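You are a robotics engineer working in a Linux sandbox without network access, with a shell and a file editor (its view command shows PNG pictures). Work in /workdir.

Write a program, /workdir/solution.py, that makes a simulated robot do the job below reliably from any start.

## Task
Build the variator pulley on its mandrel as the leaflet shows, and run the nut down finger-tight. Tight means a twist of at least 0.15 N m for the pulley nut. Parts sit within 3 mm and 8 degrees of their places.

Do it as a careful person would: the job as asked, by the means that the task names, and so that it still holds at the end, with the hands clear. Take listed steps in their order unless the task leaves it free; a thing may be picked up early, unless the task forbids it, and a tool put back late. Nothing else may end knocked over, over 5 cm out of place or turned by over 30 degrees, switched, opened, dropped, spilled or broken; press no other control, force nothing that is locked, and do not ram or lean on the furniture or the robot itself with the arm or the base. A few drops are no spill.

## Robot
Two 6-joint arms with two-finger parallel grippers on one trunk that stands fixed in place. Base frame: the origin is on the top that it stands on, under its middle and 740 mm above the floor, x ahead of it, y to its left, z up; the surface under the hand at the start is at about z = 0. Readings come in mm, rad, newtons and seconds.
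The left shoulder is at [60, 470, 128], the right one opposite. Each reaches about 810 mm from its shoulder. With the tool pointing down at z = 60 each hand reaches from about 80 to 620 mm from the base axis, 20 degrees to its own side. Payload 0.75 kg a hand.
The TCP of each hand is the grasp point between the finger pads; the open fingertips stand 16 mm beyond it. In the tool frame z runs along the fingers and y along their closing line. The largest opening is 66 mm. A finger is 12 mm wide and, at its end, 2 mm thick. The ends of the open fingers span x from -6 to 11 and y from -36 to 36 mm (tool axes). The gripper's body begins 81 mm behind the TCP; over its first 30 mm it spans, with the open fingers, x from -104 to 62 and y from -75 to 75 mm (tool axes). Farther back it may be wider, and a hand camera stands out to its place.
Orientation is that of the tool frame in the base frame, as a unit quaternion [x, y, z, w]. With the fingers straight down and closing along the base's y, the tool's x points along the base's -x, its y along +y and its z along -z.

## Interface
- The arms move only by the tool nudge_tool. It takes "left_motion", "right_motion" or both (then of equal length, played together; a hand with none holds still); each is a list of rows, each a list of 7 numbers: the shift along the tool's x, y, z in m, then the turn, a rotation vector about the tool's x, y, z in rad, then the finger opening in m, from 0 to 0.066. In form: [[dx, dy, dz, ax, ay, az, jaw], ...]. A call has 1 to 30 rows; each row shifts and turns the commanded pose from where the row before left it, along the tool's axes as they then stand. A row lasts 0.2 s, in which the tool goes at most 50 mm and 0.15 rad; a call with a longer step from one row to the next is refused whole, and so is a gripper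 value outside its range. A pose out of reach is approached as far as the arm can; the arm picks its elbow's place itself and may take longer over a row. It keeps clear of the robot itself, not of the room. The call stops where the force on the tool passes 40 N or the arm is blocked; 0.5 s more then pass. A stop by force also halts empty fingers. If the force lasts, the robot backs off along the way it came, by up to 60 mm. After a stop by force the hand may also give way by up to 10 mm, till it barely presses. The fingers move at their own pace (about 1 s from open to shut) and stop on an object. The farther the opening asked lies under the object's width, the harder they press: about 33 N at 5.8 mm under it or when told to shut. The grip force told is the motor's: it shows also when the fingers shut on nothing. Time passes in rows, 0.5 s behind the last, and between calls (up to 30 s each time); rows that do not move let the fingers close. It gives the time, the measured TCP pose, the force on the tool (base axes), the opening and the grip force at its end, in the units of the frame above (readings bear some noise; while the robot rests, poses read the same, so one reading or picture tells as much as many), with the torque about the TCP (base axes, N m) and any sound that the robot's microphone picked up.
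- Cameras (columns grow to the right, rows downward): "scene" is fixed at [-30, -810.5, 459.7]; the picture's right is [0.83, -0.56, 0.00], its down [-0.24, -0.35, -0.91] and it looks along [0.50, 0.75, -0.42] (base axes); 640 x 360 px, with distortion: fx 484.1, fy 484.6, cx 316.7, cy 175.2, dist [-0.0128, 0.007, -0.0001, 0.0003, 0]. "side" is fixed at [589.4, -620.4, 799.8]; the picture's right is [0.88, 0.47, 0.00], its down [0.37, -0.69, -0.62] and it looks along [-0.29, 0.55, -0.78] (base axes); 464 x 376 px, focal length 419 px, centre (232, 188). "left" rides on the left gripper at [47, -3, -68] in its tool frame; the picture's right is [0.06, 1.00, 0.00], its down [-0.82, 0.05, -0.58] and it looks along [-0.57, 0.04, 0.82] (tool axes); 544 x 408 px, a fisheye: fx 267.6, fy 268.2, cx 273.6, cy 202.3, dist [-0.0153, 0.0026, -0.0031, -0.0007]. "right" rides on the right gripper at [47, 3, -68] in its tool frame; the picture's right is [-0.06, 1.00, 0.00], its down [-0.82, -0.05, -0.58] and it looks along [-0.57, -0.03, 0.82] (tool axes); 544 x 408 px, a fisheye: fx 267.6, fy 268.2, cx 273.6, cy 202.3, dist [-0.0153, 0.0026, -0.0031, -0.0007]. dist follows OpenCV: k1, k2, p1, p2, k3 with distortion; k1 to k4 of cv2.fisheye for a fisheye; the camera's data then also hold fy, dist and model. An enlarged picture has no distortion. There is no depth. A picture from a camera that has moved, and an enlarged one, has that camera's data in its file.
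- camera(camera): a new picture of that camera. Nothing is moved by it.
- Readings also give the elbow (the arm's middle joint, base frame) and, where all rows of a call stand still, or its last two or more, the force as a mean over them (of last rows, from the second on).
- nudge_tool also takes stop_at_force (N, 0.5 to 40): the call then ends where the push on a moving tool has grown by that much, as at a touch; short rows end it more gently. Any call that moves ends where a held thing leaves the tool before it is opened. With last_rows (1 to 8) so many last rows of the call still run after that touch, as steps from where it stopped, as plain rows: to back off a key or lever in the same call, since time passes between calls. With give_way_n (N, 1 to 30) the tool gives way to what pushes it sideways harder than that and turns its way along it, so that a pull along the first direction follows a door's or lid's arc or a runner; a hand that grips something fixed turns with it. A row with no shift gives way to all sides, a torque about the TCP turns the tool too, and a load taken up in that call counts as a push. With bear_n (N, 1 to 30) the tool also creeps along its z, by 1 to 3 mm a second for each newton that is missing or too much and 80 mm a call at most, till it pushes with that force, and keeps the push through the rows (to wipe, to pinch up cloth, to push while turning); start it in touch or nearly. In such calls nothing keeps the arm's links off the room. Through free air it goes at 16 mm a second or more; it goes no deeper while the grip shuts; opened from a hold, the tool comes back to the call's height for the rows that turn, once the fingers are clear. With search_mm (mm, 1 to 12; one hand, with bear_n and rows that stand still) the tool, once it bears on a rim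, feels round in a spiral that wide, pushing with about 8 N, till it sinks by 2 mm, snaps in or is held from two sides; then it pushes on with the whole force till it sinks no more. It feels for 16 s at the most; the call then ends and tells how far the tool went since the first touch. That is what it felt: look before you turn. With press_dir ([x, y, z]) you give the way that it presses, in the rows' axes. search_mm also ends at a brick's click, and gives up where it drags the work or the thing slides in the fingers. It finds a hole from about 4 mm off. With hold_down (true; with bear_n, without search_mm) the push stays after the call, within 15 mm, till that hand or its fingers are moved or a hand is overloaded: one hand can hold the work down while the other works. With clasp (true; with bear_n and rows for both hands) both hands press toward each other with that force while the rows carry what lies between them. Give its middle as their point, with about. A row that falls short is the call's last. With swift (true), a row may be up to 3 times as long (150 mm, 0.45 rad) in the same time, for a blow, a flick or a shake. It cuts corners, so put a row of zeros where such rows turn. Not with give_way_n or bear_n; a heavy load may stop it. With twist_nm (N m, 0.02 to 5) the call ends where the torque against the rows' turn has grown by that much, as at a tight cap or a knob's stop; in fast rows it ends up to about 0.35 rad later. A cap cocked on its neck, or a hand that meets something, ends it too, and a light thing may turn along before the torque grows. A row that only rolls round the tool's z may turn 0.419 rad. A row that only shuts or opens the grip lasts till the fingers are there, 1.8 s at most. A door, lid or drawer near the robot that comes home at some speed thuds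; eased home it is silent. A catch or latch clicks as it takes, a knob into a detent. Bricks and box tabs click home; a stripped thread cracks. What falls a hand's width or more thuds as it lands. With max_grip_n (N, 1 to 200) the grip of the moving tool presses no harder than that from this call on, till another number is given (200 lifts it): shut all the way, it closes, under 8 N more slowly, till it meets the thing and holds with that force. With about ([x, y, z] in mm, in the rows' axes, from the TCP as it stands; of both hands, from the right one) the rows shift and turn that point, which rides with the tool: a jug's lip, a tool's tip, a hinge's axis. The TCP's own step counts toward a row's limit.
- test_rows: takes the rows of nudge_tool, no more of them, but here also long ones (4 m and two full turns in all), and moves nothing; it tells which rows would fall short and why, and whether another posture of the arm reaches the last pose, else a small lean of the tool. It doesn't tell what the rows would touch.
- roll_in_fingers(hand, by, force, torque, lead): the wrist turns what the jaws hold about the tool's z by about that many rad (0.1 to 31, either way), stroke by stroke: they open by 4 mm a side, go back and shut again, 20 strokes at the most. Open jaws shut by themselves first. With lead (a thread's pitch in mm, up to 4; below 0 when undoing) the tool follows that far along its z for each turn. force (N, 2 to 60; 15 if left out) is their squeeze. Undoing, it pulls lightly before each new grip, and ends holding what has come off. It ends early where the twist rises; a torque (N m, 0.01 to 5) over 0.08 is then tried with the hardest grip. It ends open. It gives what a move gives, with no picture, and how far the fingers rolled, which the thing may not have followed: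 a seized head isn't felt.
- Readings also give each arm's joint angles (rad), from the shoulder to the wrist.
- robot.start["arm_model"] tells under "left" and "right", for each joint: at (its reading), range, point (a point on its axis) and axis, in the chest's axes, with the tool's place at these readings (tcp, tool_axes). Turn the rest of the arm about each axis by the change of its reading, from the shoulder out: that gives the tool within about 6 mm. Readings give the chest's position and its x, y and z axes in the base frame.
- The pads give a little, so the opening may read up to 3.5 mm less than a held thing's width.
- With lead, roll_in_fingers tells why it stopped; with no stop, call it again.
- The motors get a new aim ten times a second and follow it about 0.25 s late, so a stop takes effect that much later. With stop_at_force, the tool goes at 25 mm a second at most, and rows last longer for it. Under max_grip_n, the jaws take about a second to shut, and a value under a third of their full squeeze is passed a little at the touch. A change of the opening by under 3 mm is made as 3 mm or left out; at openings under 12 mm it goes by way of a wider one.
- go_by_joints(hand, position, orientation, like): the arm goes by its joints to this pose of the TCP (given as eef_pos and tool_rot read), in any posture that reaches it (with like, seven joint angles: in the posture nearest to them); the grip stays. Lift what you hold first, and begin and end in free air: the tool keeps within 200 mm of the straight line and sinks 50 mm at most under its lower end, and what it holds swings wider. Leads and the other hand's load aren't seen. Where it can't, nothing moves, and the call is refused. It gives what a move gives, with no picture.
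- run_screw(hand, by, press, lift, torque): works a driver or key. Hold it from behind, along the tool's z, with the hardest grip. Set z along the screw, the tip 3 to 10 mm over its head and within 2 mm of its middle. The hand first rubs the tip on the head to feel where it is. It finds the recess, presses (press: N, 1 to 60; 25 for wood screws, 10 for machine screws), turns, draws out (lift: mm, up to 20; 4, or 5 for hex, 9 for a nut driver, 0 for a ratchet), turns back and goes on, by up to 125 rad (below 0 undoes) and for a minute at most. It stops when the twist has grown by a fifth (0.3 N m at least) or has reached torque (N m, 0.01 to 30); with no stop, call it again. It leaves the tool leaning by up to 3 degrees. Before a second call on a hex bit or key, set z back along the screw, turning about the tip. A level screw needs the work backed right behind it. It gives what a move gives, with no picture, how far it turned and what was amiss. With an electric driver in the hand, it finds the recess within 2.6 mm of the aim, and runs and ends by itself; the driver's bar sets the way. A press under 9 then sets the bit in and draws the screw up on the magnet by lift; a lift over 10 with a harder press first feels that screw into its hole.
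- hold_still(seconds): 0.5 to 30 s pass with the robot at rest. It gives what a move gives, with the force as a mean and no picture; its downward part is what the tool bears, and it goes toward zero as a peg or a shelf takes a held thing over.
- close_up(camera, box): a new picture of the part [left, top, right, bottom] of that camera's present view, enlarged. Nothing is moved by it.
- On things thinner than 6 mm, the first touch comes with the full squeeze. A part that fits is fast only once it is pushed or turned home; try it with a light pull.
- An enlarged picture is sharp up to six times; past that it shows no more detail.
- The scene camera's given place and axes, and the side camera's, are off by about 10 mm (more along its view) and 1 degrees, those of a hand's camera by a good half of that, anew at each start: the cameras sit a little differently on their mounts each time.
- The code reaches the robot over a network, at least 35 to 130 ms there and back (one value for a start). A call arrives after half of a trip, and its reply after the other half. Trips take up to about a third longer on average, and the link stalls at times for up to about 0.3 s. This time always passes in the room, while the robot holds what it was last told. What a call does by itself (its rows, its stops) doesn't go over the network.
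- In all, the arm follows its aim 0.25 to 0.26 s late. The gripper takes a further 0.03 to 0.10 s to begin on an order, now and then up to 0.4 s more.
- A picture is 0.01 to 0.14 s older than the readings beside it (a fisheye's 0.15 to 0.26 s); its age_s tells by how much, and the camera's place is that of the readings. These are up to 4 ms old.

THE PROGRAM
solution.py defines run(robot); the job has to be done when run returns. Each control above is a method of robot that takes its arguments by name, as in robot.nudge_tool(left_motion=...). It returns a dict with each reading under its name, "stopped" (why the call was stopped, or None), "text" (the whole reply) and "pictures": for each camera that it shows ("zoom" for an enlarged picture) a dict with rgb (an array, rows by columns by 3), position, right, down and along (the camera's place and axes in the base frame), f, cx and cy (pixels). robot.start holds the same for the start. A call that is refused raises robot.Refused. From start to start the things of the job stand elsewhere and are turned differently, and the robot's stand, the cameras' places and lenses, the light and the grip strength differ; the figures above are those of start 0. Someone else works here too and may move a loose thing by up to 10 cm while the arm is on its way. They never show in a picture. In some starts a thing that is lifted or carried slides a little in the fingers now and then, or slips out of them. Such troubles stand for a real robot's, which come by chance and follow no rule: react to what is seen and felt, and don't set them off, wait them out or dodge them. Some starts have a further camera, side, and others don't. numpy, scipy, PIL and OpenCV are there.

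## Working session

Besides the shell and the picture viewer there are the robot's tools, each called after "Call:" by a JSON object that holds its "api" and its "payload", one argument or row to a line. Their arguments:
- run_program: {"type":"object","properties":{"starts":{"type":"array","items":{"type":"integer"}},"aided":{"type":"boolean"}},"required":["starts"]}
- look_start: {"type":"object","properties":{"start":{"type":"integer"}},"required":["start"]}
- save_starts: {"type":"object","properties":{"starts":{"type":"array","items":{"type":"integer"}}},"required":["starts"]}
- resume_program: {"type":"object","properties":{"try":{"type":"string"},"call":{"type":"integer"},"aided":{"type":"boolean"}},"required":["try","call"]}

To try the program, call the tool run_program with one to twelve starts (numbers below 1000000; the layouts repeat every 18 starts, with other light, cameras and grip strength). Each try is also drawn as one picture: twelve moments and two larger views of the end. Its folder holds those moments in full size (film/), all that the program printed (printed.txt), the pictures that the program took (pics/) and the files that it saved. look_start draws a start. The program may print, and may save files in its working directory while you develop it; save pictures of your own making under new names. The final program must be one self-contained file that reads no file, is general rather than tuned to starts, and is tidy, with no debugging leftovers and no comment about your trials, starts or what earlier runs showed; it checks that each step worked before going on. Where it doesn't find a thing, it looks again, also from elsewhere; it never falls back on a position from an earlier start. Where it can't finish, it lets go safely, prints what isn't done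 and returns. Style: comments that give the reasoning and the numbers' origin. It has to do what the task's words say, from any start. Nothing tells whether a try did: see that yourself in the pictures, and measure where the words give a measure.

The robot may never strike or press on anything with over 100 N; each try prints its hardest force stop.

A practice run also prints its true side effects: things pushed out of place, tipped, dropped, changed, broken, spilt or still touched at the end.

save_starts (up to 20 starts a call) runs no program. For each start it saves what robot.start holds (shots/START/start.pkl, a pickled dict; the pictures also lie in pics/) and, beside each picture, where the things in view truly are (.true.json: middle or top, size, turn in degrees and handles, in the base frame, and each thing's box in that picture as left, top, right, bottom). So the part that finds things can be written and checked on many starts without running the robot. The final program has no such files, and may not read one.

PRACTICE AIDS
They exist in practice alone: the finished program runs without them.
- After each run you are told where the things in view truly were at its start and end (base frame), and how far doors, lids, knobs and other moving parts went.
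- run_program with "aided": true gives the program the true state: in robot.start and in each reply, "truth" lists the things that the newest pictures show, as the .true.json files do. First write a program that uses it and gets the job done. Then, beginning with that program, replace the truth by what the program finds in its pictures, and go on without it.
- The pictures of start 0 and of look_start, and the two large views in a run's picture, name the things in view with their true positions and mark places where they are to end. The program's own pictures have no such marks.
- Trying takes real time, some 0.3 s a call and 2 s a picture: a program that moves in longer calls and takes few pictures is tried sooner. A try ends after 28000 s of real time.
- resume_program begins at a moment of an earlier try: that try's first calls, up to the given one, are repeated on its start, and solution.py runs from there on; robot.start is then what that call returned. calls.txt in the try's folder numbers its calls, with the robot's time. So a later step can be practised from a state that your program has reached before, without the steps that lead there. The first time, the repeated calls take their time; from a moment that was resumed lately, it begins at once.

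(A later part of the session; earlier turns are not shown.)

```bash
cd /workdir && cat src/c_parts.py src/d_kin.py
```

```text
# --------------------------------------------------------------------------
# The things, as measured from enlarged pictures. A part has z along its axis
# (or up, as it is built in) and its origin at the middle of its foot.
# --------------------------------------------------------------------------

SEAT_Z = 44.4          # top of the fixed face's cone, on which the bush stands
TIP_Z = 101.9          # end of the mandrel's thread
BUSH_HEIGHT = 33.0
PLATE_HEIGHT = 10.6
WASHER_HEIGHT = 3.0
RIB_TOP = 38.0         # above the sliding face's foot, like its rim
TIP = pose((3.3, 0, 16), rot(Y * 4.05 * DEG))   # middle of the fingers' ends, and their lean, in the tool


def post_shape():
    """The round part of the mandrel: the fixed face, the shaft and its thread."""
    shape = Shape().lathe([(0, 29.3), (56, 29.3), (56, 32.2), (40, 36.2), (6.85, SEAT_Z)], 32)
    shape.lathe([(6.85, SEAT_Z), (6.85, 86.6), (5.95, 87.6), (5.95, 100.4), (4.9, TIP_Z), (0, TIP_Z)], 16)
    shape.circle(56, 32.2, 2.5).circle(56, 29.3, 5).circle(6.85, SEAT_Z).circle(4.9, TIP_Z, 0.6)
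    return shape.flanks(6.85, 46, 86).flanks(5.95, 89, 100, 0.7)


def mandrel_shape():
    """The whole mandrel. Its blue base has edges only, because parts may stand on it."""
    shape = post_shape()
    bolt = Shape().block(hexagon(4.2, 10), hexagon(4.2, 13.5)).outline(hexagon(4.2, 13.5), 1.4)
    for sx, sy in itertools.product((-1, 1), repeat=2):
        shape.add(bolt, upright((sx * 53, sy * 63, 0), 90 * DEG))
    for side in (-1, 1):
        shape.line((side * 64.6, -62, 9.3), (side * 64.6, 62, 9.3), 3)
        shape.line((-52, side * 74.8, 9.3), (52, side * 74.8, 9.3), 3)
    return shape


def bush_shape():
    h = BUSH_HEIGHT
    shape = Shape().lathe([(7.05, 0), (9.2, 0), (10, 0.9), (10, h - 0.9), (9.2, h), (7.05, h), (7.05, 0)])
    for rim, end in ((0.9, 0), (h - 0.9, h)):
        shape.circle(10, rim, 0.7).circle(9.2, end, 0.7).circle(7.05, end, 0.5)
    return shape.flanks(10, 1, h - 1, 0.5)


def face_shape():
    """The sliding face, with a rib on x and the roller channels at 30, 90, ... degrees."""
    shape = Shape().lathe([(14, 0), (56, 10), (56, 12.6), (48, 12.6), (48, RIB_TOP), (44.6, RIB_TOP),
                           (44.6, 18.2), (17.6, 12)], 36)
    shape.lathe([(17.6, 12), (17.6, 24.2), (14, 24.2), (14, 31.2), (11.2, 31.2), (10.16, 30.2), (10.16, 0), (14, 0)])
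    shape.circle(56, 12.6, 3).circle(48, RIB_TOP, 2).circle(44.6, RIB_TOP, 2)
    shape.circle(14, 31.2).circle(11.2, 31.2).circle(17.6, 24.2, 2).circle(14, 24.2, 2)

    def wedge(channel, z):
        half = (43.3 - 2 * channel) * math.tan(30 * DEG)
        return np.array([(2 * channel, 0, z), (43.3, -half, z), (43.3, half, z)])

    wall = Shape().block(wedge(7.62, 12), wedge(7.62, 21.2)).block(wedge(8.62, 21.2), wedge(8.62, 22.2))
    point, left, right = wedge(8.62, 22.2)
    wall.line(point, left, 1.5).line(point, right, 1.5)
    rib = Shape().box((36.4, -2, 22.2), (44.6, 2, 36.1))
    rib.block(rectangle(36.4, 44.6, -2, 2, 36.1), rectangle(36.4, 44.6, -1.07, 1.07, RIB_TOP))
    rib.line((36.4, -1.07, RIB_TOP), (36.4, 1.07, RIB_TOP), 0.4)
    for side in (-1, 1):
        rib.line((36.4, side * 2, 36.1), (44.6, side * 2, 36.1), 0.7)
        rib.line((36.4, side * 1.07, RIB_TOP), (44.6, side * 1.07, RIB_TOP), 0.7)
        rib.line((36.4, side * 2, 22.2), (36.4, side * 2, 36.1), 0.7)
    for i in range(6):
        shape.add(wall, turned(Z * i * 60 * DEG))
    for i in range(3):
        shape.add(rib, turned(Z * i * 120 * DEG))
    return shape


def plate_shape():
    """The ramp plate, with a notch on x."""
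    radius, thick, half, bottom = 43.7, 2.5, 5.73, 31.2
    gap, mouth = math.asin(half / radius), math.sqrt(radius ** 2 - half ** 2)
    sector = np.array([polar(radius, a) for a in np.linspace(gap, 120 * DEG - gap, 10)]
                      + [polar(9, 90 * DEG - 9.5 * DEG), polar(9, 30 * DEG + 9.5 * DEG)])
    third = Shape().block(sector, sector + Z * thick).box((7.15, -half, 0), (bottom, half, thick))
    third.circle(radius, thick, 1.5, gap, 120 * DEG - gap).circle(radius, 0, 3, gap, 120 * DEG - gap)
    for z in (0, thick):
        third.line((bottom, -half, z), (bottom, half, z), 0.7)
        for side in (-1, 1):
            third.line((bottom, side * half, z), (mouth, side * half, z), 0.7)
    pad = Shape().box((17.5, -5.1, thick), (38.7, 5.1, 3.9)).outline(rectangle(17.5, 38.7, -5.1, 5.1, 3.9), 3)
    shape = Shape().lathe([(12, 0), (12, PLATE_HEIGHT), (7.15, PLATE_HEIGHT), (7.15, 0)])
    for i in range(3):
        shape.add(third, turned(Z * i * 120 * DEG))
    for i in range(6):
        shape.add(pad, turned(Z * (30 + i * 60) * DEG))
    return shape.circle(12, PLATE_HEIGHT, 0.7).circle(7.15, PLATE_HEIGHT, 0.5).circle(12, thick)


def roller_shape():
    """A roller, with its origin in its middle."""
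    shape = Shape().lathe([(0, -7), (8.2, -7), (9, -6.2), (9, 6.2), (8.2, 7), (0, 7)], 20).flanks(9, -6, 6, 0.35)
    for end in (-1, 1):
        shape.circle(9, end * 6.2, 0.7).circle(8.2, end * 7, 0.7).circle(6.6, end * 7.1).circle(3, end * 7.1)
    return shape


def guide_shape():
    """A slide guide: a head 11 x 16 on two legs, with the slot for the rib open toward x."""
    shape = Shape().box((-5.5, -8, 13), (5.5, 8, 20)).box((-5.5, -8, 10), (-1.5, 8, 13))
    shape.box((-5.5, -5.1, 1.9), (-1.5, 5.1, 10)).box((-5.5, -4.1, 0), (-1.5, 4.1, 1.9))
    shape.outline(rectangle(-5.5, 5.5, -8, 8, 20), 0.5)
    edges = [((-5.5, -4.1, 0), (-5.5, 4.1, 0)), ((-1.5, -8, 20), (-1.5, 8, 20))]     # a seam shows on its top
    for s in (-1, 1):
        shape.box((-1.5, s * 2.28, 10), (5.5, s * 8, 13)).box((-1.5, s * 2.28, 1.9), (5.5, s * 5.1, 10))
        edges += [((-5.5, s * 8, 10), (5.5, s * 8, 10)), ((-5.5, s * 4.1, 0), (5.5, s * 4.1, 0)),
                  ((5.5, s * 2.28, 1.9), (5.5, s * 2.28, 13)), ((5.5, s * 2.28, 13), (5.5, 0, 13))]
        for x in (-5.5, 5.5):
            edges += [((x, s * 8, 10), (x, s * 8, 20)), ((x, s * 8, 10), (x, s * 5.1, 10)),
                      ((x, s * 5.1, 10), (x, s * 5.1, 1.9)), ((x, s * 5.1, 1.9), (x, s * 4.1, 0))]
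    for a, b in edges:
        shape.line(a, b, 0.5)
    return shape


def washer_shape():
    h = WASHER_HEIGHT
    shape = Shape().lathe([(6.13, 0), (15, 0), (15, h), (6.13, h), (6.13, 0)])
    for z in (0, h):
        shape.circle(15, z, 0.6).circle(6.13, z, 0.6)
    return shape


def nut_shape():
    """The flange nut, with corners on x and flats 19 mm apart across y."""
    shape = Shape().lathe([(6.14, 14), (6.14, 0), (12.5, 0), (12.5, 2.1), (9.5, 2.1)])
    shape.block(hexagon(10.95, 2.1), hexagon(10.95, 13.9)).outline(hexagon(10.6, 14), 0.5)
    for corner in hexagon(10.95, 0):
        shape.line(corner + Z * 2.1, corner + Z * 13.5, 0.7)
    shape.outline(hexagon(10.95, 2.1)).circle(12.5, 2.1, 0.7).circle(12.5, 0, 0.7)
    return shape.circle(6.14, 14, 0.5).circle(6.14, 0, 0.5)


def leaflet_shape():
    """The leaflet: an A3 sheet that leans back on a prop, with its origin in the middle of its foot."""
    shape = Shape()
    for low in np.arange(0, 1, 0.04):
        shape.block(rectangle(145 * low + 0.5, 193, -211, 211, 267 * low),
                    rectangle(145 * (low + 0.04) + 0.5, 193, -211, 211, 267 * (low + 0.04)))
    return shape.outline(np.array([(0, -211, 0), (0, 211, 0), (145, 211, 267), (145, -211, 267)]), 6)


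def finger_ring(opening, side, back):
    """Corners of a finger's cross-section so far behind its end. The pads part a little toward the hand."""
    half, inner = 5.05 + 0.28 * back, opening / 2 - 0.14 + 0.1 * back
    return apply(TIP, rectangle(-half, half, side * inner, side * (inner + 1.6 + 0.354 * back), -back))


def fingers_shape(opening):
    shape = Shape()
    for side in (-1, 1):
        end, middle = finger_ring(opening, side, 0), finger_ring(opening, side, 45)
        shape.block(end, finger_ring(opening, side, 70)).outline(end, 0.4)
        for a, b in zip(end, middle):
            shape.line(a, b)
        window = finger_ring(opening, side, 17.7)[:2].mean(axis=0)   # point of the opening in the pad
        for share in (0.285, 0.715):
            shape.line(window, middle[0] + (middle[1] - middle[0]) * share)
    return shape


def grips(point, width, tilts, closings=(Y,), along=TIP[0, 3], deeper=0.0):
    """Tool poses in a part's frame, each with the width that it holds.

    The fingers come from the part's top, tilted by so many degrees round the closing line.
    Their ends meet the point (or go a little deeper) at that place along the tool's x.
    """
    turns = [spin(closing, tilt * DEG) @ np.column_stack([np.cross(closing, -Z), closing, -Z])
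             for closing in closings for tilt in tilts]
    return [(pose(point, turn) @ pose((-along, 0, deeper - TIP[2, 3])), width) for turn in turns]


class Kind:
    """What is known of one sort of part.

    rests: the directions in the part that can point up when it lies still; the first is as built in.
    order: in how many turns round its z it looks the same (0 if it is round).
    ends: whether it is the same with its ends swapped.
    steady: how many of the rests, from the first on, it can be set down in.
    final: how many of the holds, from the first on, it can be built in with.
    slack: how much higher than planned the fingers may come to rest and still get hold of it.
    """

    def __init__(self, name, count, shape, rests, order, holds=(), ends=False, slack=2.0, steady=None, final=None):
        self.name, self.count, self.shape, self.order, self.ends, self.slack = name, count, shape, order, ends, slack
        self.rests, self.steady, self.final = unit(rests), steady or len(rests), final or len(holds)
        self.grips, self.widths = np.array([g for g, _ in holds]), np.array([w for _, w in holds])
        self.corners = np.unique(shape.triangles.reshape(-1, 3).round(2), axis=0)
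        self.middle = Z * (self.corners[:, 2].min() + self.corners[:, 2].max()) / 2
        self.radius = float(np.linalg.norm(self.corners - self.middle, axis=1).max())
        self.symmetries = upright((0, 0, 0), np.linspace(0, 2 * math.pi, order or 24, endpoint=False))
        if ends:
            self.symmetries = np.concatenate([self.symmetries, self.symmetries @ turned(Y * math.pi, self.middle)])

    def resting(self, up, place, step):
        """The unlike poses, step apart in yaw, with that direction up and the middle over a place on the ground."""
        if abs(up[2]) > 0.999:
            period = 2 * math.pi / self.order if self.order else step
        else:
            period = math.pi if self.ends and not up[2] else 2 * math.pi
        tipped = rot(swing(up, Z)) if up[2] > -0.999 else rot(Y * math.pi)
        height = -((self.corners - self.middle) @ tipped[2]).min()
        turns = spin(Z, np.arange(0, period - 1e-6, step)) @ tipped
        return pose(place + Z * height - turns @ self.middle, turns)

    def equivalent(self, placement, like):
        """Of the poses that look the same as this one, the one that is turned most like another."""
        same = max(placement @ self.symmetries, key=lambda p: np.sum(p[:3, :3] * like[:3, :3]))
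        return same if self.order else pose(same[:3, 3], rot(swing(like[:3, 2], same[:3, 2])) @ like[:3, :3])

    def mismatch(self, a, b):
        """How far apart two poses of such a part are: mm at its middle, and degrees."""
        return norm(apply(a, self.middle) - apply(b, self.middle)), norm(difference(self.equivalent(a, b), b)[3:]) / DEG


ROUND_HUB = [polar(1, i * 15 * DEG) for i in range(8)]     # a third of a turn is all that differs
ALL_ROUND = range(-180, 180, 10)
# The fingers' ends go where they stay 2 mm or more above whatever the part stands on or in.
BUSH = Kind('steel bush', 1, bush_shape(), [Z, X], 0, grips(Z * 22, 20, range(-56, 57, 7)), ends=True)
FACE = Kind('sliding face', 1, face_shape(), [Z], 3, grips(Z * 26, 28, range(-30, 31, 6), ROUND_HUB))
ROLLER = Kind('roller', 6, roller_shape(), [X, Z], 0, ends=True,
              holds=[(pose(X * 2.5, np.column_stack([-Y, Z, -X])) @ pose(-TIP[:3, 3]), 14)]
              + grips(0 * Z, 18, range(-90, 91, 10), deeper=2), final=1)
PLATE = Kind('ramp plate', 1, plate_shape(), [Z], 3, grips(Z * 5.8, 24, range(-30, 31, 6), ROUND_HUB))
GUIDE = Kind('slide guide', 3, guide_shape(), [Z, X, -X, (0, 1, 0.36), (0, -1, 0.36), -Z], 1,
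             grips(Z * 14.5, 16, ALL_ROUND, (Y, -Y)) + grips(Z * 14.5, 11, ALL_ROUND, (X, -X)))
WASHER = Kind('washer', 1, washer_shape(), [Z, (0.18, 0, 1)], 0, grips(-0.3 * Z, 30, range(-20, 21, 8)),
              ends=True, slack=5.5, steady=1)
# The nut is held on the roll axis, so that it can be turned. Corners and flange serve to set it upright.
NUT = Kind('nut', 1, nut_shape(), [Z, (0, 1, -0.21), -Z], 6,
           grips(Z * 6, 19, (0, -4, 4, -8, 8, *range(-45, 46, 15)), along=0) + grips(Z * 8, 21.9, range(-60, 61, 10), (X,))
           + grips(Z * 1, 25, range(120, 241, 10), (X,), deeper=2), final=5)
KINDS = [BUSH, FACE, ROLLER, PLATE, GUIDE, WASHER, NUT]     # in the leaflet's order
MANDREL = Kind('mandrel', 1, mandrel_shape(), [Z], 2)
LEAFLET = Kind('leaflet', 1, leaflet_shape(), [Z], 1)
POST = post_shape()


# --------------------------------------------------------------------------
# The arm's geometry: a two-link arm on a turntable, with a ball wrist.
# --------------------------------------------------------------------------

BASE, SHOULDER, ELBOW, FOREARM, WRIST, ROLL = range(6)
MOVING = [0, 1, 3, 4, 5, 6]               # the readings list seven joints; the third is fixed
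LEAST_BEND = 0.36   # rad; a straighter elbow's friction reads as a force near the robot's 40 N stop
BASE_LIMIT = 1.338  # rad; turned farther, the robot finds that the arm would meet its body
LIMIT_MARGIN = np.array([0.012, 0.1, 0.1, 0.2, 0.1, 0.2])


class Chain:
    """Kinematics of one arm. Angles count the same way for both; the left one's readings are mirrored."""

    def __init__(self, start, side):
        model = start['arm_model'][side]
        points = np.array(model['point'])[MOVING]
        mirror = np.sign(model['axis'][0][2])
        self.signs = np.array([mirror, 1, 1, mirror, 1, mirror])
        self.limits = np.array(model['range'])[MOVING]
        self.limits[BASE] = -BASE_LIMIT, BASE_LIMIT
        self.offsets = np.zeros(6)      # true joint angles less their readings
        self.shoulder = points[SHOULDER] + start['chest position']
        base, shoulder = (np.array(model['at'])[MOVING] * self.signs)[:2]
        self.upper = (spin(Z, base) @ spin(Y, shoulder)).T @ (points[ELBOW] - points[SHOULDER]) * (1, 0, 1)
        self.straight = math.atan2(self.upper[0], self.upper[2])    # the elbow's angle when it is straight
        self.lower = norm(points[WRIST] - points[ELBOW])
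        self.hand = norm(model['tcp'] - points[WRIST])

    def links(self, q):
        """The tool's pose, and a point on each joint's axis and that axis."""
        table = spin(Z, q[BASE])
        elbow = self.shoulder + table @ spin(Y, q[SHOULDER]) @ self.upper
        forearm = table @ spin(Y, q[SHOULDER] + q[ELBOW]) @ spin(Z, q[FOREARM])
        wrist = elbow + self.lower * forearm[:, 2]
        tool = forearm @ spin(Y, q[WRIST]) @ spin(Z, q[ROLL])
        return (pose(wrist + self.hand * tool[:, 2], tool),
                np.array([self.shoulder, self.shoulder, elbow, wrist, wrist, wrist]),
                np.array([Z, table[:, 1], table[:, 1], forearm[:, 2], forearm[:, 1], tool[:, 2]]))

    def forward(self, q):
        return self.links(q)[0]

    def jacobian(self, q):
        tool, points, axes = self.links(q)
        return tool, np.vstack([np.cross(axes, tool[:3, 3] - points).T, axes.T])

    def inverse(self, tools):
        """Joint angles with the elbow up, for a pose or a stack of them; nan where out of reach."""
        x, y, z = np.moveaxis(tools[..., :3, 3] - self.hand * tools[..., :3, 2] - self.shoulder, -1, 0)
        upper = norm(self.upper)
        cosine = (x * x + y * y + z * z - upper ** 2 - self.lower ** 2) / (2 * upper * self.lower)
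        base, bend = np.arctan2(y, x), np.arccos(np.where(abs(cosine) <= 1, cosine, np.nan))
        shoulder = (np.arctan2(np.hypot(x, y), z) - self.straight
                    - np.arctan2(self.lower * np.sin(bend), upper + self.lower * np.cos(bend)))
        elbow = bend + self.straight
        m = spin(Y, -shoulder - elbow) @ spin(Z, -base) @ tools[..., :3, :3]
        return np.stack([base, shoulder, elbow, np.arctan2(m[..., 1, 2], m[..., 0, 2]),
                         np.arccos(np.clip(m[..., 2, 2], -1, 1)), np.arctan2(m[..., 2, 1], -m[..., 2, 0])], axis=-1)

    def reaching(self, tool):
        """Joint angles that put the TCP there, leaning the tool outward if the arm is too short otherwise."""
        upper = norm(self.upper)
        longest = math.sqrt(upper ** 2 + self.lower ** 2 + 2 * upper * self.lower * math.cos(LEAST_BEND))
        out = tool[:3, 3] - self.shoulder
        cosine = (out @ out + self.hand ** 2 - longest ** 2) / (2 * norm(out) * self.hand)
        lean = angle_between(tool[:3, 2], out) - math.acos(np.clip(cosine, -1, 1))
        if lean > 0:
            tool = turned(unit(np.cross(tool[:3, 2], out)) * lean, tool[:3, 3]) @ tool
        return self.inverse(tool)

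    def allows(self, q, margins=1):
        read, room = q - self.offsets, margins * LIMIT_MARGIN
        return np.all((read > self.limits[:, 0] + room) & (read < self.limits[:, 1] - room), axis=-1)

    def strain(self, tools):
        """How awkward poses are: 0 for an easy one with the fingers straight down, inf if out of reach."""
        q = self.inverse(tools)
        bend = q[..., ELBOW] - self.straight
        lean = np.arccos(np.clip(-tools[..., 2, 2], -1, 1))
        strain = (lean / (30 * DEG)) ** 2 + (np.maximum(0.9 - bend, 0) / 0.3) ** 2 + (q[..., ROLL] / 3) ** 4
        return np.where(self.allows(q, 2.2) & (bend > LEAST_BEND + 0.08), strain, np.inf)
```

```bash
cd /workdir && cat src/e_arm.py src/f_room.py
```

```text
# --------------------------------------------------------------------------
# Driving an arm whose joints stick. A joint comes to rest at the edge of a
# friction band behind its aim, so the aim is put that far ahead of it.
# --------------------------------------------------------------------------

BAND_MIDDLE = np.array([0, -19, -1, 0, -3, 0]) / 1000     # rad, from slow ramps of each joint
BAND_HALF = np.array([2.8, 14, 6, 1.5, 3, 2.5]) / 1000
STANDS_STILL = np.array([0.4, 0.4, 1, 1.5, 0.8, 2]) / 1000  # smaller steps are not worth asking for
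ROW_SHIFT, ROW_TURN = 45.0, 0.14                           # just inside the limits of one row
FULL_OPENING = 66.0


class Arm:
    def __init__(self, robot, side):
        self.robot, self.side, self.chain = robot, side, Chain(robot.start, side)
        self.trim = np.zeros(6)         # what the friction model has been missing lately
        self.edge = np.array([1.0, -1, 1, 1, 1, 1])
        self.take(robot.start)
        self.opening = FULL_OPENING
        self.resynchronise()

    def read(self, name):
        return self.reply[f'{self.side}_{name}']

    def take(self, reply):
        self.reply = reply
        self.stated = pose(self.read('eef_pos'), Rotation.from_quat(self.read('tool_rot')).as_matrix())
        # The angles read to about 0.4 mrad and the position to 0.1 mm; together they are finer.
        angles = np.array(self.read('joint angles'))[MOVING] * self.chain.signs
        tool, jacobian = self.chain.jacobian(angles)
        lever = jacobian[:3] / 0.1
        self.angles = angles + np.linalg.solve(lever.T @ lever + np.eye(6) / 0.0004 ** 2,
                                               lever.T @ (self.stated[:3, 3] - tool[:3, 3]) / 0.1)

    @property
    def q(self):
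        return self.angles + self.chain.offsets

    @property
    def tool(self):
        return self.chain.forward(self.q)

    def resynchronise(self):
        """Rows are steps from a commanded pose that is never told, so command a known one."""
        self.command, self.aim = self.stated, self.angles
        self.take(self.robot.go_by_joints(hand=self.side, position=self.read('eef_pos'),
                                          orientation=self.read('tool_rot')))

    def send(self, aims, **options):
        """Command these joint angles one after another. Tells whether the arm was left to do so."""
        rows = []
        for aim in aims:
            step = difference(self.chain.forward(aim), self.command)
            count = max(1, math.ceil(norm(step[:3]) / ROW_SHIFT), math.ceil(norm(step[3:]) / ROW_TURN))
            for between in np.linspace(self.aim, aim, count + 1)[1:]:
                command = self.chain.forward(between)
                row = inv(self.command) @ command
                rows.append(np.r_[row[:3, 3] / 1000, rotvec(row), self.opening / 1000].tolist())
                self.command = command
            self.aim = aim
        for first in range(0, len(rows), 30):
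            self.take(self.robot.nudge_tool(**{f'{self.side}_motion': rows[first:first + 30]}, **options))
            if self.reply['stopped']:
                self.command, self.aim = self.stated, self.angles
                return False
            if any('out of reach' in key for key in self.reply):
                self.resynchronise()
                return False
        return True

    def follow(self, path, rest=0, learn=True, start=None, **options):
        """Take the true joint angles along a path, then stand still for so many rows."""
        aims, aim, anchor = [], self.aim, self.q if start is None else start
        asked = np.zeros(6, bool)
        for q in path:
            moves = np.abs(q - anchor) > STANDS_STILL
            self.edge = np.where(moves, np.sign(q - anchor), self.edge)
            anchor, asked = np.where(moves, q, anchor), asked | moves
            aim = np.where(moves, q - self.chain.offsets + BAND_MIDDLE + self.edge * BAND_HALF + self.trim, aim)
            aims.append(aim)
        done = self.send(aims + [aim] * rest, **options)
        if done and learn:
            self.trim = np.clip(self.trim + 0.6 * asked * (anchor - self.q), -0.03, 0.03)
        return done


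# --------------------------------------------------------------------------
# What stands where, and where a hand fits between it.
# --------------------------------------------------------------------------

CORNER, EXTENT = np.array([-250, -700]), (1100, 1400)    # the mapped piece of table, one cell a mm
TIGHT, ROOMY, PASSING = 1, 4, 14    # mm round the fingers: least, liked, and on the move
BODY_MARGIN = 10                    # more for the gripper's body, whose shape is known less well


class Setback(Exception):
    """A step didn't work, but another look or another way may."""


class Part:
    def __init__(self, kind, placement):
        self.kind, self.pose = kind, placement
        self.seat = self.in_frame = None        # once it is built in: where, and its pose in the stack's frame

    @property
    def middle(self):
        return apply(self.pose, self.kind.middle)

    @property
    def triangles(self):
        return apply(self.pose, self.kind.shape.triangles)


def triangles_of(parts):
    return np.concatenate([NOTHING] + [part.triangles for part in parts])


def box_points(low, high, step):
    """Points over the surface of a box."""
    axes = [np.linspace(a, b, math.ceil((b - a) / step) + 1) for a, b in zip(low, high)]
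    points = np.array(list(itertools.product(*axes)))
    return points[np.any((points == low) | (points == high), axis=1)]


# The gripper's rail, its motor housing, the camera and the wrist, in the tool's frame.
BODY = np.vstack([box_points((-35, -75, -130), (35, 75, -81), 25), box_points((-108, -30, -150), (-55, 30, -88), 25),
                  box_points((35, -18, -110), (62, 18, -62), 25), box_points((-50, -50, -250), (50, 50, -130), 34)])


@functools.cache
def finger_points(opening):
    points = []
    for side, back in itertools.product((-1, 1), (0, 3, 6, 10, 15, 21, 28, 38, 50, 65, 80)):
        ring = finger_ring(opening, side, back)
        points.append(Shape().outline(ring, 2.5 + back / 5).points)
        points.append(ring)
    return np.vstack(points)


def stand_triangles(chains):
    """The robot's own feet: a pole that leans back, and a plate with a turret under each arm."""
    shape = Shape().lathe([(46, 0), (46, 42), (0, 42)]).lathe([(28, 42), (28, 600), (0, 600)])
    shape.box((-250, -24, 0), (0, 24, 600))
    for chain in chains:
        foot = Shape().lathe([(122, 0), (122, 20), (0, 20)]).lathe([(72, 20), (72, 170), (0, 170)])
        shape.add(foot.box((-230, -60, 0), (0, 60, 70)), pose(chain.shoulder * (1, 1, 0)))
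    return shape.triangles


class Heights:
    """How high things reach over each spot. What is clear at one height is clear above it too."""

    def __init__(self, ground, triangles):
        painted = np.zeros(EXTENT, np.float32)
        tops = triangles[..., 2].max(axis=1)
        corners = np.int32(np.round((triangles[..., :2] - CORNER)[..., ::-1] * 16))
        for i in np.argsort(tops):
            cv2.fillConvexPoly(painted, corners[i], float(tops[i]), shift=4)
        self.maps = {0: np.maximum(painted, ground)}

    def under(self, points, margin=0):
        if margin not in self.maps:
            self.maps[margin] = cv2.dilate(self.maps[0], np.ones((2 * margin + 1,) * 2))
        cells = np.clip(np.int32(points[..., :2] - CORNER + 0.5), 0, np.subtract(EXTENT, 1))
        return self.maps[margin][cells[..., 0], cells[..., 1]]

    def overlap(self, tools, points, margin):
        """For each of a stack of poses, how much it has to rise for points that ride on it to keep their distance."""
        placed = np.float32(points) @ np.float32(tools[:, :3, :3]).swapaxes(1, 2) + np.float32(tools[:, None, :3, 3])
        return np.max(self.under(placed, margin) + margin - 1 - placed[..., 2], axis=1)

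    def hand_overlap(self, tools, opening, margin):
        return np.maximum(self.overlap(tools, finger_points(round(opening)), margin),
                          self.overlap(tools, BODY, margin + BODY_MARGIN))


class Room:
    def __init__(self, chains):
        self.stand = stand_triangles(chains)
        self.ground = np.zeros(EXTENT, np.float32)     # the trays, the mandrel's base and the walls
        self.mandrel = self.leaflet = None
        self.parts = []

    def add(self, part):
        self.parts.append(part)
        if part.kind is WASHER and 14.5 < part.middle[2] < 22:
            # That high, it rests on a bar across its tray. The bar's ends stand out, and must not be gripped.
            bar = Shape().box((-17, -8, 0), (17, 8, 30))
            there = upright(part.middle * (1, 1, 0), heading(self.mandrel.pose[:, 0]))
            self.stand = np.concatenate([self.stand, apply(there, bar.triangles)])

    def things(self, without=None):
        return [thing for thing in [self.mandrel, self.leaflet] + self.parts if thing and thing is not without]

    def heights(self, without=None):
        return Heights(self.ground, np.concatenate([self.stand, triangles_of(self.things(without))]))

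    def ground_at(self, point):
        return float(self.ground[tuple(np.clip(np.int32(point[:2] - CORNER), 0, np.subtract(EXTENT, 1)))])

    def built(self, kind=None):
        return [part for part in self.parts if part.seat and kind in (None, part.kind)]

    def loose(self, kind):
        return [part for part in self.parts if not part.seat and part.kind is kind]
```

```bash
cd /workdir && cat src/g_hand.py src/h_calibrate.py src/i_chart.py
```

```text
# --------------------------------------------------------------------------
# A hand: an arm with its fingers and its camera.
# --------------------------------------------------------------------------

DOWN = np.diag([-1.0, 1, -1])      # fingers straight down, the camera on the robot's side
SIGHT = unit((-0.22, 0, 1))        # in the tool: the middle of what the camera sees past the fingers
LOOK_TURNS = np.array([spin(Z, way) @ spin(Y, lean * DEG) @ spin(Z, roll - way) @ DOWN
                       for lean, ways in ((0, 1), (15, 8), (30, 12), (45, 12))
                       for way in np.arange(ways) * 2 * math.pi / ways for roll in np.arange(12) * 30 * DEG])


class Hand(Arm):
    def __init__(self, robot, side):
        start = robot.start
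        tool = pose(start[f'{side}_eef_pos'], Rotation.from_quat(start[f'{side}_tool_rot']).as_matrix())
        self.mount = inv(tool) @ stated_pose(start['pictures'][side])
        self.lens = Lens(start['pictures'][side])
        self.load = self.hold = self.grip = None       # the part in the fingers, its pose in the tool, the grip's number
        self.failures = []      # tool poses at which something went wrong
        self.room = self.other = None
        self.parked = False
        super().__init__(robot, side)

    @property
    def camera(self):
        return self.tool @ self.mount

    def look(self, point=None, radius=None):
        """A picture of all that the camera sees, or an enlarged one of a ball round a point."""
        if point is None:
            picture = self.robot.camera(camera=self.side)['pictures'][self.side]
        else:
            ball = apply(inv(self.camera), point) + radius * np.vstack([np.eye(3), -np.eye(3)])
            pixels = self.lens.pixels(ball)
            low, high = pixels.min(axis=0), pixels.max(axis=0)
            # Boxes under a sixth of the picture show no more, and wide ones come out too stretched.
            half = np.clip(np.max(high - low) / 2, 46, 150)
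            middle = np.clip((low + high) / 2, half, self.lens.size - half)
            box = np.int32(np.round(np.r_[middle - half, middle + half])).tolist()
            picture = self.robot.close_up(camera=self.side, box=box)['pictures']['zoom']
        view = View(picture, self.camera)
        view.blockers = apply(self.tool, fingers_shape(self.read('grip_width')).triangles)
        return view

    def set_fingers(self, opening):
        self.opening = opening
        self.send([self.aim] * 3)
        return self.read('grip_width')

    def find_fingers(self):
        """Learn how the camera sits on its mount from how the fingers look in it."""
        sights = []
        for opening in (20, 44):
            shape = fingers_shape(self.set_fingers(opening))
            view = self.look(apply(self.tool, (0, 0, 5)), 40)
            view.camera, view.blockers = self.mount, NOTHING
            sights.append(Sight(view, shape))
        self.opening = FULL_OPENING
        depth = unit(TIP[:3, 3] - view.eye)
        slid = sorted((view.slide(shape, pose(depth * d), 14) for d in range(-12, 13, 2)), key=lambda s: -s[0])
        fit = max((fit_edges(sights, start, [8, 8, 8, 1, 1, 1], expected=np.eye(4), reaches=(12, 8, 5, 3, 2))
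                   for _, start in slid[:4]), key=lambda fit: fit.match)
        if fit.match > 0.5:
            self.mount = inv(fit.pose) @ self.mount
        return fit.match

    def upward(self, q, height):
        """The path straight up from some angles till the TCP is that high."""
        tool = self.chain.forward(q)
        rise = max(height - tool[2, 3], 0)
        return [self.chain.reaching(raised(tool, h)) for h in np.linspace(0, rise, math.ceil(rise / 20) + 1)[1:]]

    def across(self, start, end):
        """The path by joints between two sets of angles, in steps that fit a row."""
        shift = norm(self.chain.forward(end)[:3, 3] - self.chain.forward(start)[:3, 3])
        return list(np.linspace(start, end, math.ceil(max(shift / 30, np.abs(end - start).max() / 0.11, 1)) + 1))

    def passes(self, path, heights):
        tools = np.array([self.chain.forward(q) for q in path])
        if self.load and heights.overlap(tools, apply(self.hold, self.load.kind.corners), PASSING).max() > 0:
            return False
        return heights.hand_overlap(tools, max(self.opening, self.read('grip_width')), PASSING).max() <= 0

    def travel(self, tool):
        """Go to a pose: up, across as low as is clear, and down."""
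        if not self.other.parked:
            self.other.park()
        self.parked = False
        self.route(tool)

    def park(self):
        """Stand in front of the arm's own shoulder, out of the other hand's way."""
        self.route(pose(self.chain.shoulder * (1, 1, 0) + (240, 0, 270), DOWN))
        self.parked = True

    def route(self, tool):
        goal, heights = self.chain.reaching(tool), self.room.heights(self.load)
        for height in range(0, 340, 15):
            up, down = self.upward(self.q, height), self.upward(goal, height)[::-1] + [goal]
            start = up[-1] if up else self.q
            if self.chain.allows(np.array(up + down)).all():
                middle = self.across(start, down[0])
                if self.passes(middle, heights):
                    break
        else:
            raise Setback('there is no clear way')
        for leg, last in ((up, False), (middle[1:], len(down) == 1), (down[1:], True)):
            if leg:
                self.drive(leg, rest=2 * last, learn=last)
                if norm(self.tool[:3, 3] - self.chain.forward(leg[-1])[:3, 3]) > 15:
                    self.resynchronise()
                    raise Setback(f'the {self.side} hand fell short')

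    def drive(self, path, **options):
        if not self.follow(path, **options):
            raise Setback(f"the {self.side} hand was stopped: {self.reply['stopped'] or 'out of reach'}")

    def move(self, tool):
        """Go straight to a pose close by."""
        start, step = self.tool, difference(tool, self.tool)
        count = math.ceil(max(norm(step[:3]) / 12, norm(step[3:]) / 0.06, 1))
        self.drive([self.chain.reaching(displaced(start, step * (i + 1) / count)) for i in range(count)], rest=1)

    def height_over(self, tool):
        return self.tool[2, 3] - tool[2, 3]

    def creep(self, tool, tolerance):
        """Come down to just above a pose in ever shorter steps, each of which mends the last one's error."""
        for attempt in range(3):
            if attempt:
                self.move(raised(tool, 10))
            for _ in range(8):
                height, aside = self.height_over(tool), norm((self.tool - tool)[:2, 3])
                say('   creep %.1f %.2f' % (height, aside))  # DBG
                if height < 1.2 or (height < 4 and aside < tolerance):
                    break
                self.move(raised(tool, max(0.5 * height - 1, 0)))
            if aside < 1.6 * tolerance:
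                return

    def sink(self, tool, beyond):
        """Go down to a pose, and a little beyond, without feedback, so that what is met can guide the hand.

        The arm gives by 1 mm for 1.5 N, so a hand that stays behind its aim has met something.
        Tells how high over the pose it ends.
        """
        height, last = self.height_over(tool), None
        for aim in np.linspace(height, -beyond, math.ceil(max(height + beyond, 0) / 5) + 1)[1:]:
            q = self.chain.reaching(raised(tool, aim))
            self.drive([q], learn=False, start=last)
            last = q
            say('   sink %.1f' % aim, (self.tool - tool)[:3, 3], self.read('contact_force'))  # DBG
            if self.height_over(tool) > aim + 3.5:
                break
        return self.height_over(tool)

    def wiggle(self, tool, radius):
        """Circle under a light push, so that a part that stands on an edge finds its opening."""
        middle = raised(tool, self.height_over(tool) - 4)
        path = [self.chain.reaching(pose(polar(radius, a)) @ middle) for a in np.arange(13) * 45 * DEG]
        self.drive(path + [self.chain.reaching(middle)], learn=False)
        say('   wiggle', (self.tool - tool)[:3, 3], self.read('contact_force'))  # DBG

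    def holds(self, width):
        """Whether the fingers stand as they would on something that wide; the pads give by up to 3.5 mm."""
        return -5 < self.read('grip_width') - width < 2.5

    def inspect_load(self):
        """See how the part lies in the fingers. Mostly it can have slid along them, or tipped between them."""
        kind, tips, expected = self.load.kind, self.tool @ pose(TIP[:3, 3]), self.tool @ self.hold
        view = self.look(apply(expected, kind.middle), kind.radius + 8)
        guesses = [turned(tips[:3, 1] * a * DEG, tips[:3, 3]) @ expected for a in (0, -8, 8, -16, 16, -26, 26)]
        fit = best_fits(view, kind, guesses, [6, 1.5, 6, 3, 6, 5], 7, frame=tips)[0]
        hold = inv(self.tool) @ kind.equivalent(fit.pose, expected)
        say('  hold', round(fit.match, 2), round(fit.support), difference(hold, self.hold) / [1, 1, 1, DEG, DEG, DEG], self.read('grip_width'))  # DBG
        keep('hold', view, [(kind.shape, fit.pose)])  # DBG
        if fit.match > 0.5:
            self.hold = hold
        return fit.match > 0.5

    def would_see(self, tool, points):
        """The share of some points that the camera would see from a pose, past the fingers and their load."""
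        camera = tool @ self.mount
        hiding = np.concatenate([fingers_shape(self.read('grip_width')).triangles, apply(self.hold, self.load.kind.shape.triangles)])
        rays = points - camera[:3, 3]
        free = first_hit(camera[:3, 3], unit(rays), apply(tool, hiding)) > np.linalg.norm(rays, axis=1)
        return np.mean(free & self.lens.shows(self.lens.pixels(apply(inv(camera), points)), 12))

    def viewpoints(self, point, distance, without=None):
        """Poses from which the camera sees a point from so far, and how awkward each is."""
        sights = LOOK_TURNS @ SIGHT
        tools = pose(point - distance * sights - LOOK_TURNS @ self.mount[:3, 3], LOOK_TURNS)
        heights = self.room.heights(without)
        line = self.mount[:3, 3] + np.arange(0, distance - 45, 6)[:, None] * SIGHT
        free = np.maximum(heights.hand_overlap(tools, FULL_OPENING, 2 * PASSING), heights.overlap(tools, line, ROOMY)) <= 0
        return tools, np.where(free, self.chain.strain(tools), np.inf), sights


# --------------------------------------------------------------------------
# The joints read a few degrees off. Pictures of the mandrel from several
# postures tell by how much, and at the same time where the mandrel stands.
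# --------------------------------------------------------------------------

OFFSET_SPREAD = np.array([1.0, 0.6, 0.6, 2.5, 2.5, 2.5]) * DEG
MOUNT_SPREAD = np.array([0.7, 0.7, 0.7, 0.3 * DEG, 0.3 * DEG, 0.3 * DEG])     # left after find_fingers
SIGHTING_SPREAD = np.array([0.6, 0.6, 0.6, 0.2 * DEG, 0.2 * DEG, 0.2 * DEG])


class Calibration:
    def __init__(self, hands, mandrel):
        self.hands, self.mandrel = hands, mandrel
        self.mounts = [hand.mount for hand in hands]
        self.sightings = []      # (hand's number, its joint readings, the mandrel's middle in its camera)

    def solve(self):
        def misfits(x):
            joints, mounts = x[3:].reshape(2, -1, 6)
            middle = upright((x[0], x[1], self.mandrel.kind.middle[2]), x[2])
            seen = [difference(self.hands[i].chain.forward(angles + joints[i])
                               @ displaced(self.mounts[i], mounts[i]) @ there, middle) / SIGHTING_SPREAD
                    for i, angles, there in self.sightings]
            return np.r_[np.ravel(seen), np.ravel(joints / OFFSET_SPREAD), np.ravel(mounts / MOUNT_SPREAD)]

        start = np.r_[self.mandrel.pose[:2, 3], heading(self.mandrel.pose[:, 0]), np.zeros(24)]
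        x = least_squares(misfits, start, loss='soft_l1', x_scale='jac').x
        self.mandrel.pose = upright((x[0], x[1], 0), x[2])
        for hand, mount, joints, step in zip(self.hands, self.mounts, *x[3:].reshape(2, -1, 6)):
            hand.chain.offsets, hand.mount = joints, displaced(mount, step)
        return misfits(x)

    def sight(self, hand, first):
        mandrel = self.mandrel
        view = hand.look(mandrel.middle - Z * 20, 140 if first else 95)
        depth = unit(mandrel.middle - view.eye)
        guesses = [pose(depth * d) @ mandrel.pose @ turned(Z * yaw * DEG)
                   for d in ((-24, -16, -8, 0, 8, 16, 24) if first else (-8, 0, 8)) for yaw in (-6, -3, 0, 3, 6)]
        fit = best_fits(view, MANDREL, guesses, [40, 40, 40, 4, 4, 4], 65 if first else 25)[0]
        fit = fit_edges([Sight(view, MANDREL.shape)], fit.pose, [30, 30, 30, 4, 4, 4])
        say('sight', hand.side, round(fit.match, 2), difference(fit.pose, mandrel.pose) / [1, 1, 1, DEG, DEG, DEG])  # DBG
        if fit.match < 0.6:
            return False
        self.sightings.append((self.hands.index(hand), hand.angles,
                               inv(view.camera) @ fit.pose @ pose(mandrel.kind.middle)))
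        self.solve()
        return True

    def run(self, hand, wanted=5):
        """Look from postures that are easy and unlike each other."""
        tried, good = [], 0
        while good < wanted and len(tried) < 3 * wanted:
            tools, strain, _ = hand.viewpoints(self.mandrel.middle - Z * 20, 225 if good else 270, self.mandrel)
            for earlier in tried:
                alike = np.sum(tools[:, :3, :3] * earlier, axis=(1, 2))
                strain = strain + 3 * np.exp(2 * (alike - 3))
            tried.append(tools[strain.argmin(), :3, :3])
            with contextlib.suppress(Setback):
                hand.travel(tools[strain.argmin()])
                good += self.sight(hand, first=not good)
        return good >= 3


# --------------------------------------------------------------------------
# Wide pictures laid flat on the table, to see roughly where things are.
# --------------------------------------------------------------------------

CELL, CHART_Z = 2, 10.0    # mm; the plane is at half a small part's height
CELLS = np.stack(np.meshgrid(*(c + np.arange(0, e, CELL) for c, e in zip(CORNER, EXTENT)), CHART_Z, indexing='ij'),
                 axis=-1)[:, :, 0]
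UNSEEN, TABLE, WOOD, BLUE, RED, BRASS, GREY, WHITE = range(8)
Blob = collections.namedtuple('Blob', 'place size colour doubt')


def disc(radius):
    return cv2.getStructuringElement(cv2.MORPH_ELLIPSE, (2 * round(radius / CELL) + 1,) * 2)


def paint(polygons):
    """The cells under polygons given in the base frame."""
    mask = np.zeros(CELLS.shape[:2], np.uint8)
    for corners in np.int32(np.round((polygons[..., :2] - CORNER)[..., ::-1] * 16 / CELL)):
        cv2.fillConvexPoly(mask, corners, 1, shift=4)
    return mask


class Chart:
    def __init__(self, hand):
        self.hand, self.angles, self.view = hand, hand.angles, hand.look()
        self.lay_flat()

    def lay_flat(self):
        """Sort each cell by its colour. Colours count against the table's, which takes out the light's cast."""
        hand, view = self.hand, self.view
        tool = hand.chain.forward(self.angles + hand.chain.offsets)
        view.camera = tool @ hand.mount
        view.blockers = apply(tool, fingers_shape(FULL_OPENING).triangles)
        pixels = view.pixels(CELLS)
        fingers = np.zeros(view.rgb.shape[:2], np.uint8)
        for side in (-1, 1):    # each finger hides its outline and the picture's corner below it
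            outline = view.pixels(apply(tool, np.vstack([finger_ring(FULL_OPENING, side, b) for b in range(0, 71, 10)])))
            outline = np.vstack([outline, view.lens.size * (0.5 + side / 2, 1), view.lens.size * (0.5 + side / 4, 1)])
            cv2.fillConvexPoly(fingers, cv2.convexHull(np.int32(outline)), 1)
        self.steepness = -unit(CELLS - view.eye)[..., 2]
        seen = view.lens.shows(pixels) & (self.steepness > 0.5) & (lookup(cv2.dilate(fingers, np.ones((15, 15))), pixels) == 0)
        tone = lookup(np.log(cv2.GaussianBlur(np.float32(view.rgb), (0, 0), 0.8) + 6), pixels)
        pale = (tone[..., 0] + tone[..., 2]) / 2 - tone[..., 1]       # how little green there is in it
        tone -= np.median(tone[seen & (pale <= np.percentile(pale[seen], 35))], axis=0)
        pale, warm = (tone[..., 0] + tone[..., 2]) / 2 - tone[..., 1], tone[..., 0] - tone[..., 2]
        # Stains on the table are pale by up to 0.07, bare metal and paper by 0.15 to 0.2.
        self.colours = np.select([~seen, (pale > 0.3) & (warm > 0.5), (warm > 0.35) & (pale < 0.05), warm > 0.33,
                                  (warm < -0.35) & (tone[..., 0] < 0.3), pale < 0.1, tone[..., 1] > 0.2],
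                                 [UNSEEN, RED, BRASS, WOOD, BLUE, TABLE, WHITE], GREY)

    def covered(self, triangles):
        """The cells that these triangles stand in front of."""
        eye = self.view.eye
        drop = np.maximum(eye[2] - triangles[..., 2:], 40)
        return paint(eye + (triangles - eye) * (eye[2] - CHART_Z) / drop)

    def blobs(self, known):
        """Patches that are neither the table, a tray nor one of the known things."""
        free = cv2.dilate(self.covered(known), disc(6)) == 0
        near_edge = cv2.dilate(np.uint8((self.colours == UNSEEN) | ~free), disc(2)) > 0
        for colour, mask in ((RED, self.colours == RED), (BRASS, self.colours == BRASS), (GREY, self.colours >= GREY)):
            mask = cv2.morphologyEx(cv2.morphologyEx(np.uint8(mask & free), cv2.MORPH_CLOSE, disc(2)), cv2.MORPH_OPEN, disc(2))
            count, labels, stats, middles = cv2.connectedComponentsWithStats(mask)
            for i in range(1, count):
                area, size = stats[i, 4] * CELL ** 2, int(stats[i, 2:4].max()) * CELL
                # From a guide seen end on to the sliding face seen aslant; stains and cracks are long and thin.
                if area > max(110, 0.25 * size ** 2) and size < 170:
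                    cell = tuple(np.int32(np.round(middles[i][::-1])))
                    doubt = (1 - self.steepness[cell]) + near_edge[labels == i].any() + 2 * (area < 170)
                    yield Blob(CELLS[cell], size, colour, doubt)


def mosaic(charts, hiding=NOTHING):
    """Each cell's colour from the chart that sees it most steeply, past what hides it."""
    colours = np.array([np.where(cv2.dilate(chart.covered(hiding), disc(6)), UNSEEN, chart.colours) for chart in charts])
    best = np.argmax(np.where(colours == UNSEEN, 0, [chart.steepness for chart in charts]), axis=0)
    return np.take_along_axis(colours, best[None], 0)[0]


def find_pattern(mask, pattern, yaws):
    """How well, and at what pose, a pattern of wanted (1) and unwanted (-1) cells fits best."""
    mask = np.float32(mask[::2, ::2])
    offsets = np.stack(np.meshgrid(*[np.arange(-66, 67) * 2 * CELL] * 2, 0, indexing='ij'), axis=-1)[:, :, 0]
    best = 0.0, None
    for yaw in yaws:
        x, y, _ = np.moveaxis(offsets @ spin(Z, yaw), -1, 0)
        weights = np.float32(pattern(x, y))
        score = cv2.filter2D(mask, -1, weights / np.sum(weights > 0), borderType=cv2.BORDER_CONSTANT)
        if score.max() > best[0]:
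            best = score.max(), upright(CELLS[::2, ::2].reshape(-1, 3)[score.argmax()] * (1, 1, 0), yaw)
    return best


def base_pattern(x, y):
    """The mandrel's blue base, with the fixed face over its middle."""
    outside, radius = np.maximum(abs(x) - 64, abs(y) - 74), np.hypot(x, y)
    return 1.0 * ((outside < 0) & (radius > 56)) - (radius < 40) - ((outside > 2) & (outside < 16))


def foot_pattern(x, y):
    """The leaflet's lower margin, with bare table before it and beside it."""
    return (1.0 * ((x > 0) & (x < 24) & (abs(y) < 208)) - ((x < 0) & (x > -20) & (abs(y) < 208))
            - ((x > 0) & (x < 40) & (abs(y) > 220) & (abs(y) < 255)))


def ground_heights(colours, mandrel):
    """Heights of what parts may stand on, and of the walls round the table."""
    trays = cv2.morphologyEx(np.uint8(np.isin(colours, (WOOD, RED, BRASS))), cv2.MORPH_CLOSE, disc(8))
    trays = cv2.morphologyEx(trays, cv2.MORPH_OPEN, disc(12))
    # A tray is 8 mm thick, and its cradles and pockets, 4 mm higher, lie away from its edges.
    ground = trays * np.minimum(7 + 0.25 * CELL * cv2.distanceTransform(trays, cv2.DIST_L2, 5), 12)
    ground = np.maximum(ground, 9.6 * paint(apply(mandrel.pose, rectangle(-65, 65, -75, 75, 0))[None]))
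    table = cv2.morphologyEx(np.uint8(colours == TABLE), cv2.MORPH_OPEN, disc(16))
    inside = cv2.fillConvexPoly(np.zeros_like(table), cv2.convexHull(cv2.findNonZero(table)), 1)
    ground[(inside == 0) & (CELLS[..., 0] > 420)] = 600      # nearer the robot the table ends in the open
    return np.float32(np.kron(ground, np.ones((CELL, CELL))))
```

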